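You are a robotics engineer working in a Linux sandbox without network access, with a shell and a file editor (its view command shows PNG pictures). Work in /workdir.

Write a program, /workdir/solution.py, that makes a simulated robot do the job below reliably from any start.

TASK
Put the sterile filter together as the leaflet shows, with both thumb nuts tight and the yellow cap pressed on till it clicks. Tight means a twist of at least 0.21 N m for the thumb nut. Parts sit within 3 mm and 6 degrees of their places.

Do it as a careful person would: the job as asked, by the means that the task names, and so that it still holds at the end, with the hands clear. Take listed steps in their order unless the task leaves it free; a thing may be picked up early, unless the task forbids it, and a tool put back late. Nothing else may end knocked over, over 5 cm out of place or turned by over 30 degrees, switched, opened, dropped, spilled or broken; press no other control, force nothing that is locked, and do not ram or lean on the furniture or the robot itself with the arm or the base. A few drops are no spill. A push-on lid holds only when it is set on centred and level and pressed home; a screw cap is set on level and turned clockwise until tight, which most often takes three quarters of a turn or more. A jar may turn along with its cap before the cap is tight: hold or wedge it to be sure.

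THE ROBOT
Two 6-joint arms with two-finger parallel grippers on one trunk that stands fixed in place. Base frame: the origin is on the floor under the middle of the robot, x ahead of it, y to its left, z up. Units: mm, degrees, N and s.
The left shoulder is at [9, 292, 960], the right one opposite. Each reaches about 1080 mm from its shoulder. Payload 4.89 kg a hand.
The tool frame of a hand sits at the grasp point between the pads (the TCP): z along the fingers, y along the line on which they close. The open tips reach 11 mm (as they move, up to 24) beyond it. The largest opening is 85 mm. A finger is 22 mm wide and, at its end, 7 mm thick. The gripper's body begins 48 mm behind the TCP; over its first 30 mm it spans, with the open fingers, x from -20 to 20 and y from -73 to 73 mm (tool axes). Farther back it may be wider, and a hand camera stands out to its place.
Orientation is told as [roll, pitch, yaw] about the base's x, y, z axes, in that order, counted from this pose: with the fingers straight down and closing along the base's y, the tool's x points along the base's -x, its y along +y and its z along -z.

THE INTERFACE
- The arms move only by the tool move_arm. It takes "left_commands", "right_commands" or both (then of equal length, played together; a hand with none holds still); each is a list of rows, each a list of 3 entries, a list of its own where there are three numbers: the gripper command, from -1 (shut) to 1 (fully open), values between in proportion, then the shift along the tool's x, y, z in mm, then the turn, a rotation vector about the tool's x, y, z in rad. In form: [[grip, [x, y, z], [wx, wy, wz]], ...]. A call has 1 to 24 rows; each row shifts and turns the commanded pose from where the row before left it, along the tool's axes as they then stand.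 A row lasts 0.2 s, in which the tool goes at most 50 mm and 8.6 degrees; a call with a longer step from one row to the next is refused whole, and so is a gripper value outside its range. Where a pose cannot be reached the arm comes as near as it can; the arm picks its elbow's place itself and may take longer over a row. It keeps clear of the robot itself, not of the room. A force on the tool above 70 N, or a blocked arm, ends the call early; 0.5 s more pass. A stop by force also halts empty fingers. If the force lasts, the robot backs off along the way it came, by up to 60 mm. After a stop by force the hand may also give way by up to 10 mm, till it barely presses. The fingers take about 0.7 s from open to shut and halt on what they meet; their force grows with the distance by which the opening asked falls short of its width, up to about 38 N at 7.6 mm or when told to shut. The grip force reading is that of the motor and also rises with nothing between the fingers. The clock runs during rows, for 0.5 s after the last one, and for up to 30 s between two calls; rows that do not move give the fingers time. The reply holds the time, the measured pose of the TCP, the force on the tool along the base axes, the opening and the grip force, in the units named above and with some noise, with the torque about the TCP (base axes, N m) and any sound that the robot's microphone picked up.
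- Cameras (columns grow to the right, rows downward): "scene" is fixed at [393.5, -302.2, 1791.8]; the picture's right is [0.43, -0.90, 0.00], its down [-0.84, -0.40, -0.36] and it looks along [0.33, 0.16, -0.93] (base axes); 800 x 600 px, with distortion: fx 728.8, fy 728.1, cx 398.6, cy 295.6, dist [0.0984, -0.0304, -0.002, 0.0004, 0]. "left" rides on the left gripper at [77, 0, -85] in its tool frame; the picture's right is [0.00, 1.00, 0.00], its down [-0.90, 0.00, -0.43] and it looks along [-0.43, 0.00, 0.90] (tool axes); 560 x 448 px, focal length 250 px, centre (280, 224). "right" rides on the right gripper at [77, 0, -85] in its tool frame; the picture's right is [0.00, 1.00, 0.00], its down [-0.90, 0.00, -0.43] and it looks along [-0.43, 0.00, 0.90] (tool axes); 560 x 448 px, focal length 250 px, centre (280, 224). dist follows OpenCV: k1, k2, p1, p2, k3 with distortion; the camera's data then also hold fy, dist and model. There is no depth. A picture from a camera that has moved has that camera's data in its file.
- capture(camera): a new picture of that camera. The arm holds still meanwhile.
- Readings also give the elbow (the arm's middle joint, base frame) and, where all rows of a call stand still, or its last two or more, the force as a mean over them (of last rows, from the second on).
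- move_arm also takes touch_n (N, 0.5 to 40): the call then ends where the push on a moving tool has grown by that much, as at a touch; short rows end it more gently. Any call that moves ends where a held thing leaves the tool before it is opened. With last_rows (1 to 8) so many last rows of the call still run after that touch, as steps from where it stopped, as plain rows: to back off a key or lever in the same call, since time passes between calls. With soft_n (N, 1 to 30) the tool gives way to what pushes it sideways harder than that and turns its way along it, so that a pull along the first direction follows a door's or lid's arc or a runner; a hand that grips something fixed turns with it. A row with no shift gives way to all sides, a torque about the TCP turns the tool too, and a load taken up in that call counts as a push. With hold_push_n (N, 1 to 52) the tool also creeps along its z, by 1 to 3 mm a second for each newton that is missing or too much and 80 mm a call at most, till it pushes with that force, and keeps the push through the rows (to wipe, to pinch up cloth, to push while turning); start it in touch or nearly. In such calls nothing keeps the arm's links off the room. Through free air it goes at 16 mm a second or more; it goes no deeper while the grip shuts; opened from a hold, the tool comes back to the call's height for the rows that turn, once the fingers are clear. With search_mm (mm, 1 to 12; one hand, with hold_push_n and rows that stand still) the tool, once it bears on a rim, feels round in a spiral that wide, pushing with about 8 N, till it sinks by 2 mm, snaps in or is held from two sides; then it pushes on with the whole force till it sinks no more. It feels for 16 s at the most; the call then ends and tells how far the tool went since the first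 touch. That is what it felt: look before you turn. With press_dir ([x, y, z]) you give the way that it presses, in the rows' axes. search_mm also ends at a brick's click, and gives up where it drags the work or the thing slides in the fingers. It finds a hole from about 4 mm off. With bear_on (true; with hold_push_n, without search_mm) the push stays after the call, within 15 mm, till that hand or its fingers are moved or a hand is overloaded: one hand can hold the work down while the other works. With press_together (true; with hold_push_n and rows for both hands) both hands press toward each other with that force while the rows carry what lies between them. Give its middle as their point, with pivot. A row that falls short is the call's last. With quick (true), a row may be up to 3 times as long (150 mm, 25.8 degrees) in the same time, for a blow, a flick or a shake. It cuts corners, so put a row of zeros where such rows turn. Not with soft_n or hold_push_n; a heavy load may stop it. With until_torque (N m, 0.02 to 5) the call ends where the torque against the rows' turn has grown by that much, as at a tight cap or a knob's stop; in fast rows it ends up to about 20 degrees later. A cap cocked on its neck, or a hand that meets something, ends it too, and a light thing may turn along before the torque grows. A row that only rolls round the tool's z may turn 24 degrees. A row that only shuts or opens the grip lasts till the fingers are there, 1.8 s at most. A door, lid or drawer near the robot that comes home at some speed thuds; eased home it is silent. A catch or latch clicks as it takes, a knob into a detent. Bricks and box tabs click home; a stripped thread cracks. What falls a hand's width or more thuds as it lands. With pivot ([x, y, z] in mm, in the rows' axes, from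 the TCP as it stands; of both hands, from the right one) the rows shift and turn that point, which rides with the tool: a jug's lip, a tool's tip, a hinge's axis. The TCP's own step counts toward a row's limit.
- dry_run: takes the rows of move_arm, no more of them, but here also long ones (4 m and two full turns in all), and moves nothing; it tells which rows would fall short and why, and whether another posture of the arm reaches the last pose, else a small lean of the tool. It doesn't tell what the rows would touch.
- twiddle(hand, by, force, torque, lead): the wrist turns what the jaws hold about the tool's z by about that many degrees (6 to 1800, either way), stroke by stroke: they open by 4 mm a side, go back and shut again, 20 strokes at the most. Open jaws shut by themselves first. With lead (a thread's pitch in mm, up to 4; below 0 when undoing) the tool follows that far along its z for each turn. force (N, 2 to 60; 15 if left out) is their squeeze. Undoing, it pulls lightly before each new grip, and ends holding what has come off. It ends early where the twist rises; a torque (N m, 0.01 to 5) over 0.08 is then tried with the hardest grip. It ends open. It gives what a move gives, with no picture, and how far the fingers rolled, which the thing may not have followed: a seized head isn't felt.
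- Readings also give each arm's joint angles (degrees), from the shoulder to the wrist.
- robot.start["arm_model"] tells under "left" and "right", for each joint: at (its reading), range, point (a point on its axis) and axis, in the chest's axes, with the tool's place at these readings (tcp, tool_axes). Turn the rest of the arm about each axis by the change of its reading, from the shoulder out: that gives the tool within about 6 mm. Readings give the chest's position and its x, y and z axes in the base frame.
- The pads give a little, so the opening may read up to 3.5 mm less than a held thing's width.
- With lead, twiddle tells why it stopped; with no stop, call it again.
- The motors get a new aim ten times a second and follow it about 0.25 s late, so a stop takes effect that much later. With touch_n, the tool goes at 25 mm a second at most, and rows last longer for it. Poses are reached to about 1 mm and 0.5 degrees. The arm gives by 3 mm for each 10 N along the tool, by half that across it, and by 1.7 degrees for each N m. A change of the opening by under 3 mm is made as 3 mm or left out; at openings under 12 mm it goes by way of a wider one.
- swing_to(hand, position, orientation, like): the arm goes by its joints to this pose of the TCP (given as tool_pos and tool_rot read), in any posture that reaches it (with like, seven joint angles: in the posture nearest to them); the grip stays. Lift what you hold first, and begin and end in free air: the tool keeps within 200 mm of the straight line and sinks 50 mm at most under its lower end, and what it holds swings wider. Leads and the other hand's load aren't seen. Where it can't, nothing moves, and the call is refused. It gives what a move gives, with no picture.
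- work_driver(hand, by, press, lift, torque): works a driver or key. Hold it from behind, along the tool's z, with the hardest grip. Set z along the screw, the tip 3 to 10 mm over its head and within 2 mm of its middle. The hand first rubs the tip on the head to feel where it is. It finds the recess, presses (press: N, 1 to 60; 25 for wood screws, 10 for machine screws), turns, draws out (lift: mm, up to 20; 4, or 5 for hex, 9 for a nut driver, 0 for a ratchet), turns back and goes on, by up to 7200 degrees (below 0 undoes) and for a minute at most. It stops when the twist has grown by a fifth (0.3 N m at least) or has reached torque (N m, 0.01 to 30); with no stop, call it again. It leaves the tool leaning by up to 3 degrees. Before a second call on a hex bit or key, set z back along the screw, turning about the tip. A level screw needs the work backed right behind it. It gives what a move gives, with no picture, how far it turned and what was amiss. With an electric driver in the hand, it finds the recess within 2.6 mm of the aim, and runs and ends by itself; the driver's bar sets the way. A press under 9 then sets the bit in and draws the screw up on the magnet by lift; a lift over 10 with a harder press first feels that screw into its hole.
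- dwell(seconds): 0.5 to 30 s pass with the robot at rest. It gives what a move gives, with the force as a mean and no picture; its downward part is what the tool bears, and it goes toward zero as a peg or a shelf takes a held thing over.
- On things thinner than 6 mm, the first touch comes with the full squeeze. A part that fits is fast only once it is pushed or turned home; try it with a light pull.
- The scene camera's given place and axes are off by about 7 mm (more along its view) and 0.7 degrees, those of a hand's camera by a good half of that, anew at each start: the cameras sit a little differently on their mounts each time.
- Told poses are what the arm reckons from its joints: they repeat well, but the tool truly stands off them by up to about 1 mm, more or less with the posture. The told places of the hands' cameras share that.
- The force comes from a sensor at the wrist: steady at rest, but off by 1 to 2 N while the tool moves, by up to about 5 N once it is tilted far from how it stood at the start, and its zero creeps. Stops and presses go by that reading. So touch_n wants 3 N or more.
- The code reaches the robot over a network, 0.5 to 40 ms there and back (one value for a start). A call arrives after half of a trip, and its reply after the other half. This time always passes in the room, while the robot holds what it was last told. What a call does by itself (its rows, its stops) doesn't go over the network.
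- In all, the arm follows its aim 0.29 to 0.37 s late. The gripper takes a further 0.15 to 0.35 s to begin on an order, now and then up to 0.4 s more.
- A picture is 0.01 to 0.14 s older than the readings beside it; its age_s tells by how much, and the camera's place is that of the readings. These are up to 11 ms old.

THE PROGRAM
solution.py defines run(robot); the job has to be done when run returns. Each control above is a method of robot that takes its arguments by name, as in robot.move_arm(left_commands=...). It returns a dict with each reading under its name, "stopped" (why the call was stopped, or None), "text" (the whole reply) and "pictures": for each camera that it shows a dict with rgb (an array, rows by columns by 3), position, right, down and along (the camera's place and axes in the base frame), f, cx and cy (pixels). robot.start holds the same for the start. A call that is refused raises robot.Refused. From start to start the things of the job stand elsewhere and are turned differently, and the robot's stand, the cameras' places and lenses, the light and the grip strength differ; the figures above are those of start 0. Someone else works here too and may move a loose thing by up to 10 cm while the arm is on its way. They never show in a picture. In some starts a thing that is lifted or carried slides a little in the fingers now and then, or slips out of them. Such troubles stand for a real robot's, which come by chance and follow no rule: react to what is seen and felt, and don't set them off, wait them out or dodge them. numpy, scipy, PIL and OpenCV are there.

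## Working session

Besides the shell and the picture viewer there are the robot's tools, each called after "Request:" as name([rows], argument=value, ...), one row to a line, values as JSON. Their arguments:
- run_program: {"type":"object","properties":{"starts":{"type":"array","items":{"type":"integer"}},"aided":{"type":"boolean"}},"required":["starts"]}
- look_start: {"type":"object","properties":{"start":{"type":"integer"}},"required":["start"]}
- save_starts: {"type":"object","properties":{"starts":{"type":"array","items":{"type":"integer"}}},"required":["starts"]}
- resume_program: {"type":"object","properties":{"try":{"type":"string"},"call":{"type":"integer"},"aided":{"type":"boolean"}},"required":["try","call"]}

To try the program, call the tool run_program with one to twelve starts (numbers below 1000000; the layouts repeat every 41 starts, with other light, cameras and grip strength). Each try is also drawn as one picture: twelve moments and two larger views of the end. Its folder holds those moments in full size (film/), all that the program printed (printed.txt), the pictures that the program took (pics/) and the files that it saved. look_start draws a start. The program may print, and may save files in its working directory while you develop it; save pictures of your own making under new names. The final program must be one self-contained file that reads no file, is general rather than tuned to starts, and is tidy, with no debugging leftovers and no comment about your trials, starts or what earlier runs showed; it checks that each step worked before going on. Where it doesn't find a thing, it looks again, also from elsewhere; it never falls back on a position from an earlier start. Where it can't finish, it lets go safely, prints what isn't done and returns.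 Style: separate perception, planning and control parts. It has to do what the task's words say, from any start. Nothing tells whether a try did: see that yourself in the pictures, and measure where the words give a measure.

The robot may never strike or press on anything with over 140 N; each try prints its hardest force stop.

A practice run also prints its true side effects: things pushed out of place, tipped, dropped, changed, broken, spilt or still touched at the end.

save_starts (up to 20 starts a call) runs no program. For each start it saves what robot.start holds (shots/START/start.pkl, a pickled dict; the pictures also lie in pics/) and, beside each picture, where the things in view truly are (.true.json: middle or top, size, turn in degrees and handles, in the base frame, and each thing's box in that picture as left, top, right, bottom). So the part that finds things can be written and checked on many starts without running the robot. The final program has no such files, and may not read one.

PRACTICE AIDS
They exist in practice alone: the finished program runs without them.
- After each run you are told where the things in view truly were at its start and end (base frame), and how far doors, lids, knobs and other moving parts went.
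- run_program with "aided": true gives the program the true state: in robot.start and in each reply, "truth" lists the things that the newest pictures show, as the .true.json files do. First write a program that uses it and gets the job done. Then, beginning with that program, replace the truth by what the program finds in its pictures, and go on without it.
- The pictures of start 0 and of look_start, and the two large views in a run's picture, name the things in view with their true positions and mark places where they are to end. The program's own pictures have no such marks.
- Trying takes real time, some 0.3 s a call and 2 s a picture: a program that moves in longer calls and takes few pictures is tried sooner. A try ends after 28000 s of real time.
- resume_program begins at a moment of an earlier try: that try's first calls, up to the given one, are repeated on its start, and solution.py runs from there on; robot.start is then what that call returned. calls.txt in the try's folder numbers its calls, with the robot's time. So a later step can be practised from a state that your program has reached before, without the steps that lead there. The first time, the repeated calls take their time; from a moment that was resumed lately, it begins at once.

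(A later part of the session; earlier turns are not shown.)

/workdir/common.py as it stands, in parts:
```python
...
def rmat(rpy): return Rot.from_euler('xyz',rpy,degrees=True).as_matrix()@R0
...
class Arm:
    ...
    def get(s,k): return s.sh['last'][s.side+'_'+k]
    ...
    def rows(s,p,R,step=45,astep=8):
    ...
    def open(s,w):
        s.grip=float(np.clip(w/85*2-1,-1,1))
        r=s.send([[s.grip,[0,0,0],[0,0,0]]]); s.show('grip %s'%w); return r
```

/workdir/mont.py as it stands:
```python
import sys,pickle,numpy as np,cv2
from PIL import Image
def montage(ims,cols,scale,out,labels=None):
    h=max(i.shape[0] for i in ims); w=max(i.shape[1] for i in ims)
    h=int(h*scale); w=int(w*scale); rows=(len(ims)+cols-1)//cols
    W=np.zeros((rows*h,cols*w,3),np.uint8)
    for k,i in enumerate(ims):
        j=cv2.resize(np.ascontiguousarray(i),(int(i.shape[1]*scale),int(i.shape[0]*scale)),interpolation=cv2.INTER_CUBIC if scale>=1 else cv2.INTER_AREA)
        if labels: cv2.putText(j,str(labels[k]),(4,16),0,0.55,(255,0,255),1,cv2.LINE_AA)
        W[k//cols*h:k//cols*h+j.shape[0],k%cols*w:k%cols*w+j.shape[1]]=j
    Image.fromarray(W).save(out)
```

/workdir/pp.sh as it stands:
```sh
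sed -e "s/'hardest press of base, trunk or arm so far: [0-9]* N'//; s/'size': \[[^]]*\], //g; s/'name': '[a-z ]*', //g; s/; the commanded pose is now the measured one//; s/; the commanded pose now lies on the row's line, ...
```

```bash
cd /workdir; for r in runs/007_start0 runs/008_start0; do sh pp.sh $r | python3 -c "
import sys,re,numpy as np
prev=[]
for l in sys.stdin:
    if l.startswith('TRUTH') or l.startswith('BOT'): continue
    m=re.match(r'go \[(.*?)\] t .*? pos \[(.*?)\]',l)
    if m and 'blocked' not in l:
        a=np.array(m[1].split(),float); b=np.array(m[2].split(','),float)
        if np.abs(a-b).max()>1.6: print(prev[-2][:110]); print(prev[-1][:110]); print(l[:130]); print()
    prev.append(l.strip())
"; done; ls -l --time-style=full-iso runs/008_start0 runs/007_start0| cut -c30-; python3 -c "
from mont import *
L=pickle.load(open('runs/008_start0/log.pkl','rb'))
S=[l for l in L if l[0].endswith(('lifted','over','placed','between','down'))]
montage([l[1]['rgb'][60:440,130:430] for l in S[:6]+S[10:]],6,1.1,'tmp/a.png',[l[0][-18:] for l in S[:6]+S[10:]])
"
```

```text
go [631.3  66.  960. ] t 59.9 pos [631.4, 65.8, 959.7] rot [-0.3, -0.1, 0.1] F [0.4, -0.4, 0.5] T [0.08, 0.03,
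go [ 748.8 -195.5  960. ] t 62.1 pos [748, -195.7, 959.3] rot [-0.3, -0.1, -60] F [0.7, -0.2, -0.2] T [0.01, 0
go [ 748.8 -195.5  821.5] t 63.5 pos [749.9, -193.8, 821.3] rot [0.3, 0.3, -60] F [0.3, -0.4, 0.6] T [0.07, 0.03, 0] w 55.1 17.7  

search t 123.2 pos [750.8, -197, 845.7] rot [0.3, 0.1, -60.9] F [1.3, 1.8, 5] T [0.1, -0.03, 0.01] w 54 23.2  
grip 68 t 125 pos [750.7, -197.2, 845.7] rot [0.1, 0.1, -61] F [0, -0.3, 0.1] T [0.05, 0, -0.01] w 68 0  []
go [ 750.7 -197.2  885.7] t 125.9 pos [750, -197.6, 883.1] rot [0.1, 0.1, -60] F [0.1, -1.2, 0.1] T [0.16, 0.01, -0.02] w 68 0.3  

search t 188.8 pos [746.9, -193.7, 872.5] rot [0.1, -0.1, -59.9] F [1.9, -3, 7.7] T [0.03, 0.22, -0.02] w 48.3
grip 66 t 190.5 pos [747, -194, 872.8] rot [0, -0.2, -59.9] F [1.6, -1, 0.6] T [0.14, 0.23, -0.02] w 66.1 0.2 
go [ 747.  -194.   912.8] t 191.3 pos [746.3, -193.2, 908.4] rot [0, -0.2, -60.4] F [1, 0.5, -0.7] T [-0.08, 0.14, -0.01] w 66.1 0

push 30 t 585.7 pos [749.4, -195.7, 902.5] rot [0.4, -0.2, -59.6] F [-7.1, -2.7, 30] T [0.05, 0.27, -0.02] w 1
grip 32 t 587.8 pos [749.4, -195.7, 902.5] rot [0.3, -0.1, -59.6] F [0.2, -0.2, 0.7] T [0.02, 0.03, -0.01] w 3
go [ 749.4 -195.7  942.5] t 588.6 pos [749.2, -195.5, 927] rot [0.3, -0.1, -59.6] F [0.2, 0.1, -0.3] T [-0.02, 0.04, -0.01] w 32.3



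3385 1970-01-01 00:00:00.000000000 +0000 calls.txt
4096 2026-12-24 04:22:50.745001733 +0000 film
9540 1970-01-01 00:00:00.000000000 +0000 film.png
9813 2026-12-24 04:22:17.405000514 +0000 log.pkl
4096 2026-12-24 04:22:17.333983279 +0000 pics
6929 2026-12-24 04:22:58.177002004 +0000 printed.txt
5213 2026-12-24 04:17:43.344830390 +0000 solution.py



6407 1970-01-01 00:00:00.000000000 +0000 calls.txt
4096 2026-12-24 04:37:23.665033637 +0000 film
5957 1970-01-01 00:00:00.000000000 +0000 film.png
1196 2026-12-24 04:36:47.001032297 +0000 log.pkl
4096 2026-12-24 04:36:46.949032295 +0000 pics
0173 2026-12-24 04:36:47.745032324 +0000 printed.txt
5256 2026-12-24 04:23:44.498056293 +0000 solution.py
```

View /workdir/tmp/a.png

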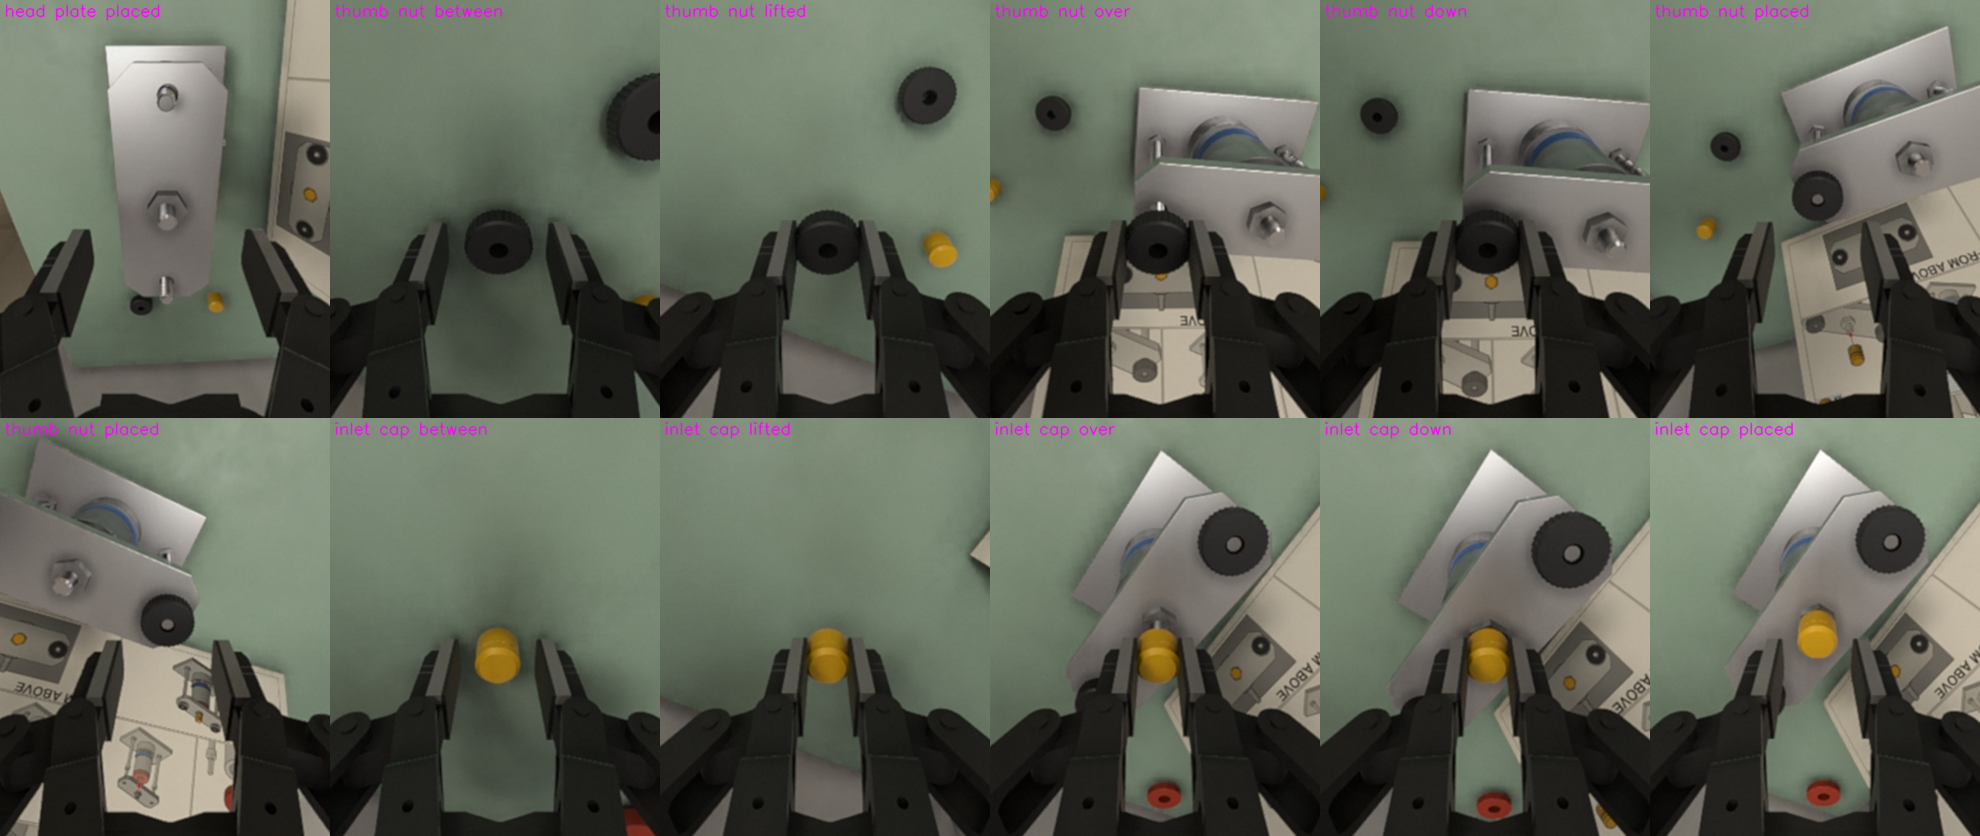

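```bash
cd /workdir; mkdir -p src; cat > recorder.py <<'E'


# ---- development only: records every call ----
import pickle as _pk, time as _tm
class _Rec:
    def __init__(s, robot):
        s._r = robot; s.start = robot.start; s.Refused = robot.Refused; s._f = open('log.pkl', 'wb'); s._n = 0
        s._put('start', {}, robot.start)
    def _put(s, name, kw, r):
        r = dict(r)
        r['pictures'] = {k: dict(v, rgb=cv2.imencode('.png', v['rgb'], [cv2.IMWRITE_PNG_COMPRESSION, 1])[1]) for k, v in r.get('pictures', {}).items()}
        _pk.dump((s._n, name, kw, r, _tm.time()), s._f); s._f.flush(); s._n += 1
    def __getattr__(s, name):
        f = getattr(s._r, name)
        def call(**kw):
            r = f(**kw); s._put(name, kw, r); return r
        return call
_run = run
def run(robot):
    rec = _Rec(robot)
    import builtins
    globals()['print'] = lambda *a, **k: builtins.print('#%d' % (rec._n - 1), *a, **k)
    _run(rec)
E
cat > e5.py <<'E'
import cv2
def run(robot):
    sh={'last':robot.start}
    L=Arm(robot,'left',sh); A=Arm(robot,'right',sh); Arm.show=lambda s,t:None
    def both(pl,Rl,pr,Rr):
        a=L.rows(np.array(pl,float),Rl); b=A.rows(np.array(pr,float),Rr); n=max(len(a),len(b)); z=[[1,[0,0,0],[0,0,0]]]
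        sh['last']=robot.move_arm(left_commands=a+z*(n-len(a)),right_commands=b+z*(n-len(b)))
        if sh['last']['stopped']: print(sh['last']['stopped'])
    both([600,80,1080],rmat([0,-15,0]),[600,-310,1080],rmat([0,-15,0]))
    robot.capture(camera='left'); p=robot.capture(camera='right')['pictures']['right']
    f=np.log(cv2.GaussianBlur(p['rgb'].astype(np.float32),(0,0),1.5)+8); g=f[...,1]-0.5*(f[...,0]+f[...,2])
    m=(g>np.percentile(g[150:270,200:400],75)-0.055).astype(np.uint8); m[272:]=0
    n,lab,st,_=cv2.connectedComponentsWithStats(cv2.morphologyEx(m,cv2.MORPH_OPEN,np.ones((5,5)))); v,u=np.nonzero(lab==1+st[1:,4].argmax())
    d=np.c_[(u-280)/250,(v-224)/250,u*0+1]@np.array([p['right'],p['down'],p['along']]); X=p['position']+d*((740-p['position'][2])/d[:,2:])
    fr=np.clip(X[:,0].min(),550,720); ri=np.clip(X[:,1].min(),-690,-570); print('table',X[:,0].min(),X[:,1].min())
    both([fr+125,ri+700,1045],rmat([0,-8,0]),[fr+135,ri+230,1045],rmat([0,-8,0]))
    robot.capture(camera='left'); robot.capture(camera='right')
    both([450,330,1060],rmat([0,0,0]),[fr+135,ri+420,1045],rmat([0,-8,0]))
    robot.capture(camera='right')
E
cat common.py e5.py recorder.py > solution.py
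```

```text
(no output)
```

Request:
run_program(starts=[1,3,6,10,13,15], aided=true)

```text
start 1: the program ran to its end; ended at 7 s after 8 calls; force stops 0; side effects: none; picture: runs/009_start1/film.png
truly, at the start (base frame, mm): filter base middle [881.0, -307.0, 813.0], turned -65.0 degrees; porous support disc middle [788.0, 117.0, 747.0], turned 58.0 degrees; membrane ring middle [928.0, -16.0, 747.0], turned -179.0 degrees; filter barrel middle [909.0, 136.0, 767.0], turned -34.0 degrees; stepped seal middle [750.0, -347.0, 747.0], turned -96.0 degrees; head plate middle [784.0, -114.0, 754.0], turned 88.0 degrees; thumb nut middle [910.0, -472.0, 748.0], turned 140.0 degrees; thumb nut middle [785.0, -443.0, 748.0], turned -44.0 degrees; inlet cap middle [750.0, -233.0, 749.0], turned -5.0 degrees; door middle [150.0, -622.0, 999.0], turned to 0.0 degrees (shut 0.0, open 100.0); track shoe middle [595.0, 351.0, 768.0], turned -95.0 degrees
truly, at the end (base frame, mm): filter base middle [881.0, -307.0, 813.0], turned -65.0 degrees; porous support disc middle [788.0, 117.0, 747.0], turned 58.0 degrees; membrane ring middle [928.0, -16.0, 747.0], turned -179.0 degrees; filter barrel middle [909.0, 136.0, 767.0], turned -34.0 degrees; stepped seal middle [750.0, -347.0, 747.0], turned -96.0 degrees; head plate middle [784.0, -114.0, 754.0], turned 88.0 degrees; thumb nut middle [910.0, -472.0, 748.0], turned 140.0 degrees; thumb nut middle [785.0, -443.0, 748.0], turned -44.0 degrees; inlet cap middle [750.0, -233.0, 749.0], turned -5.0 degrees; track shoe middle [595.0, 351.0, 768.0], turned -95.0 degrees; filter leaflet middle [1089.0, -160.0, 873.0], turned -90.0 degrees; track shoe middle [594.0, 429.0, 768.0], turned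 -86.0 degrees
truly, parts that move: door turns from 0 (shut) to 100 (open) degrees: 0 at the start, 0 to 0 on the way, 0 at the end
#3 table 694.4930961254796 -587.4864525977721

start 3: the program ran to its end; ended at 6 s after 8 calls; force stops 0; side effects: none; picture: runs/009_start3/film.png
truly, at the start (base frame, mm): filter base middle [793.0, -58.0, 813.0], turned 93.0 degrees; porous support disc middle [684.0, 170.0, 747.0], turned -17.0 degrees; membrane ring middle [673.0, 28.0, 747.0], turned -32.0 degrees; filter barrel middle [826.0, 77.0, 767.0], turned -170.0 degrees; stepped seal middle [800.0, -336.0, 747.0], turned -72.0 degrees; head plate middle [684.0, -235.0, 754.0], turned 103.0 degrees; thumb nut middle [971.0, -455.0, 748.0], turned -59.0 degrees; thumb nut middle [702.0, -424.0, 748.0], turned 177.0 degrees; inlet cap middle [852.0, -228.0, 749.0], turned -52.0 degrees; track shoe middle [495.0, 351.0, 768.0], turned -95.0 degrees
truly, at the end (base frame, mm): filter base middle [793.0, -58.0, 813.0], turned 93.0 degrees; porous support disc middle [684.0, 170.0, 747.0], turned -17.0 degrees; membrane ring middle [673.0, 28.0, 747.0], turned -32.0 degrees; filter barrel middle [826.0, 77.0, 767.0], turned -170.0 degrees; stepped seal middle [800.0, -336.0, 747.0], turned -72.0 degrees; head plate middle [684.0, -235.0, 754.0], turned 103.0 degrees; thumb nut middle [971.0, -455.0, 748.0], turned -59.0 degrees; thumb nut middle [702.0, -424.0, 748.0], turned 177.0 degrees; inlet cap middle [852.0, -228.0, 749.0], turned -52.0 degrees; track shoe middle [495.0, 351.0, 768.0], turned -95.0 degrees; track shoe middle [494.0, 429.0, 768.0], turned -86.0 degrees; retaining cap middle [390.0, 345.0, 747.0], turned 90.0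 degrees; star nut middle [410.0, 415.0, 748.0], turned 90.0 degrees; filter leaflet middle [997.0, -188.0, 873.0], turned -90.0 degrees; star nut middle [338.0, 415.0, 748.0], turned 90.0 degrees; pump leaflet middle [718.0, 560.0, 873.0], turned -90.0 degrees
#3 table 600.2686771632115 -586.8532153730589

start 6: the program ran to its end; ended at 6 s after 8 calls; force stops 0; side effects: none; picture: runs/009_start6/film.png
truly, at the start (base frame, mm): filter base middle [808.0, -258.0, 813.0], turned -88.0 degrees; porous support disc middle [689.0, -193.0, 747.0], turned 138.0 degrees; membrane ring middle [670.0, 68.0, 747.0], turned 81.0 degrees; filter barrel middle [909.0, 92.0, 767.0], turned 118.0 degrees; stepped seal middle [706.0, -34.0, 747.0], turned 23.0 degrees; head plate middle [667.0, -515.0, 754.0], turned 164.0 degrees; thumb nut middle [719.0, -398.0, 748.0], turned -169.0 degrees; thumb nut middle [778.0, -409.0, 748.0], turned 48.0 degrees; inlet cap middle [833.0, -474.0, 749.0], turned 116.0 degrees; track shoe middle [495.0, 301.0, 768.0], turned -95.0 degrees
truly, at the end (base frame, mm): filter base middle [808.0, -258.0, 813.0], turned -88.0 degrees; porous support disc middle [689.0, -193.0, 747.0], turned 138.0 degrees; membrane ring middle [670.0, 68.0, 747.0], turned 81.0 degrees; filter barrel middle [909.0, 92.0, 767.0], turned 118.0 degrees; stepped seal middle [706.0, -34.0, 747.0], turned 23.0 degrees; head plate middle [667.0, -515.0, 754.0], turned 164.0 degrees; thumb nut middle [719.0, -398.0, 748.0], turned -169.0 degrees; thumb nut middle [778.0, -409.0, 748.0], turned 48.0 degrees; inlet cap middle [833.0, -474.0, 749.0], turned 116.0 degrees; track shoe middle [495.0, 301.0, 768.0], turned -95.0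 degrees; track shoe middle [494.0, 379.0, 768.0], turned -86.0 degrees; star nut middle [410.0, 365.0, 748.0], turned 90.0 degrees; retaining cap middle [390.0, 295.0, 747.0], turned 90.0 degrees; star nut middle [338.0, 365.0, 748.0], turned 90.0 degrees; filter leaflet middle [989.0, -210.0, 873.0], turned -90.0 degrees; pump drive middle [465.0, 510.0, 811.0], turned -90.0 degrees
#3 table 598.1682395398068 -636.526501740407

start 10: the program ran to its end; ended at 6 s after 8 calls; force stops 0; side effects: none; picture: runs/009_start10/film.png
truly, at the start (base frame, mm): filter base middle [858.0, -171.0, 813.0], turned -92.0 degrees; porous support disc middle [1032.0, 51.0, 747.0], turned -134.0 degrees; membrane ring middle [745.0, -11.0, 747.0], turned -59.0 degrees; filter barrel middle [760.0, 85.0, 767.0], turned -14.0 degrees; stepped seal middle [854.0, -350.0, 747.0], turned -89.0 degrees; head plate middle [745.0, -162.0, 754.0], turned -85.0 degrees; thumb nut middle [802.0, -434.0, 748.0], turned -60.0 degrees; thumb nut middle [731.0, -446.0, 748.0], turned 84.0 degrees; inlet cap middle [886.0, -498.0, 749.0], turned -80.0 degrees; track shoe middle [546.0, 351.0, 768.0], turned -95.0 degrees
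truly, at the end (base frame, mm): filter base middle [858.0, -171.0, 813.0], turned -92.0 degrees; porous support disc middle [1032.0, 51.0, 747.0], turned -134.0 degrees; membrane ring middle [745.0, -11.0, 747.0], turned -59.0 degrees; filter barrel middle [760.0, 85.0, 767.0], turned -14.0 degrees; stepped seal middle [854.0, -350.0, 747.0], turned -89.0 degrees; head plate middle [745.0, -162.0, 754.0], turned -85.0 degrees; thumb nut middle [802.0, -434.0, 748.0], turned -60.0 degrees; thumb nut middle [731.0, -446.0, 748.0], turned 84.0 degrees; inlet cap middle [886.0, -498.0, 749.0], turned -80.0 degrees; filter leaflet middle [1037.0, -247.0, 873.0], turned -93.0 degrees
#3 table 639.8236101828429 -583.8901252957155

start 13: the program ran to its end; ended at 6 s after 8 calls; force stops 0; side effects: none; picture: runs/009_start13/film.png
truly, at the start (base frame, mm): filter base middle [778.0, -207.0, 813.0], turned -93.0 degrees; porous support disc middle [703.0, 77.0, 747.0], turned 37.0 degrees; membrane ring middle [906.0, 87.0, 747.0], turned 133.0 degrees; filter barrel middle [721.0, -20.0, 767.0], turned 26.0 degrees; stepped seal middle [678.0, -477.0, 747.0], turned 44.0 degrees; head plate middle [670.0, -217.0, 754.0], turned -92.0 degrees; thumb nut middle [725.0, -346.0, 748.0], turned -51.0 degrees; thumb nut middle [773.0, -461.0, 748.0], turned 100.0 degrees; inlet cap middle [807.0, -383.0, 749.0], turned 126.0 degrees; track shoe middle [495.0, 301.0, 768.0], turned -95.0 degrees; retaining cap middle [390.0, 295.0, 747.0], turned 90.0 degrees; track shoe middle [494.0, 379.0, 768.0], turned -86.0 degrees; star nut middle [410.0, 365.0, 748.0], turned 90.0 degrees
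truly, at the end (base frame, mm): filter base middle [778.0, -207.0, 813.0], turned -93.0 degrees; porous support disc middle [703.0, 77.0, 747.0], turned 37.0 degrees; membrane ring middle [906.0, 87.0, 747.0], turned 133.0 degrees; filter barrel middle [721.0, -20.0, 767.0], turned 26.0 degrees; stepped seal middle [678.0, -477.0, 747.0], turned 44.0 degrees; head plate middle [670.0, -217.0, 754.0], turned -92.0 degrees; thumb nut middle [725.0, -346.0, 748.0], turned -51.0 degrees; thumb nut middle [773.0, -461.0, 748.0], turned 100.0 degrees; inlet cap middle [807.0, -383.0, 749.0], turned 126.0 degrees; filter leaflet middle [956.0, -244.0, 873.0], turned -87.0 degrees; pump leaflet middle [719.0, 510.0, 873.0], turned -90.0 degrees
#3 table 602.6860690762389 -624.7985081639845

start 15: the program ran to its end; ended at 7 s after 8 calls; force stops 0; side effects: none; picture: runs/009_start15/film.png
truly, at the start (base frame, mm): filter base middle [872.0, -260.0, 813.0], turned -90.0 degrees; porous support disc middle [849.0, 42.0, 747.0], turned 29.0 degrees; membrane ring middle [754.0, -151.0, 747.0], turned 84.0 degrees; filter barrel middle [953.0, 28.0, 767.0], turned 68.0 degrees; stepped seal middle [876.0, -103.0, 747.0], turned 145.0 degrees; head plate middle [743.0, -303.0, 754.0], turned -121.0 degrees; thumb nut middle [840.0, -419.0, 748.0], turned 93.0 degrees; thumb nut middle [758.0, -484.0, 748.0], turned -134.0 degrees; inlet cap middle [710.0, -536.0, 749.0], turned 66.0 degrees; track shoe middle [546.0, 251.0, 768.0], turned -95.0 degrees; track shoe middle [544.0, 329.0, 768.0], turned -86.0 degrees; star nut middle [460.0, 315.0, 748.0], turned 90.0 degrees
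truly, at the end (base frame, mm): filter base middle [872.0, -260.0, 813.0], turned -90.0 degrees; porous support disc middle [849.0, 42.0, 747.0], turned 29.0 degrees; membrane ring middle [754.0, -151.0, 747.0], turned 84.0 degrees; filter barrel middle [953.0, 28.0, 767.0], turned 68.0 degrees; stepped seal middle [876.0, -103.0, 747.0], turned 145.0 degrees; head plate middle [743.0, -303.0, 754.0], turned -121.0 degrees; thumb nut middle [840.0, -419.0, 748.0], turned 93.0 degrees; thumb nut middle [758.0, -484.0, 748.0], turned -134.0 degrees; inlet cap middle [710.0, -536.0, 749.0], turned 66.0 degrees; filter leaflet middle [1039.0, -260.0, 873.0], turned -90.0 degrees; pump leaflet middle [769.0, 460.0, 873.0], turned -90.0 degrees
#3 table 643.2667152640624 -680.9651107100369
```

```bash
cd /workdir; cat > lg.py <<'E'
import pickle,cv2,glob
def load(d,decode=True):
    out=[]
    with open(d+'/log.pkl','rb') as f:
        while True:
            try: e=pickle.load(f)
            except Exception: break
            if decode:
                for p in e[3]['pictures'].values(): p['rgb']=cv2.imdecode(p['rgb'],1)
            out.append(e)
    return out
def shots(d):
    """(call number, camera, picture, last readings, truth)"""
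    last=None
    for n,name,kw,r,t in load(d,False):
        if 'time' in r: last=r
        if name=='capture':
            for c,p in r['pictures'].items():
                p['rgb']=cv2.imdecode(p['rgb'],1); yield n,c,p,last,r.get('truth')
E
python3 -c "
from lg import *; from mont import *
ims=[]
for d in sorted(glob.glob('runs/009_*')):
    L=load(d,False); print(d,round(L[0][4]%10000),round(L[-1][4]%10000))
    ims+=[s[2]['rgb'] for s in shots(d)]
montage(ims[:20],5,0.7,'tmp/a.png')
"
```

```text
runs/009_start1 7180 7188
runs/009_start10 7181 7189
runs/009_start13 7200 7208
runs/009_start15 7181 7189
runs/009_start3 7202 7209
runs/009_start6 7182 7189
```

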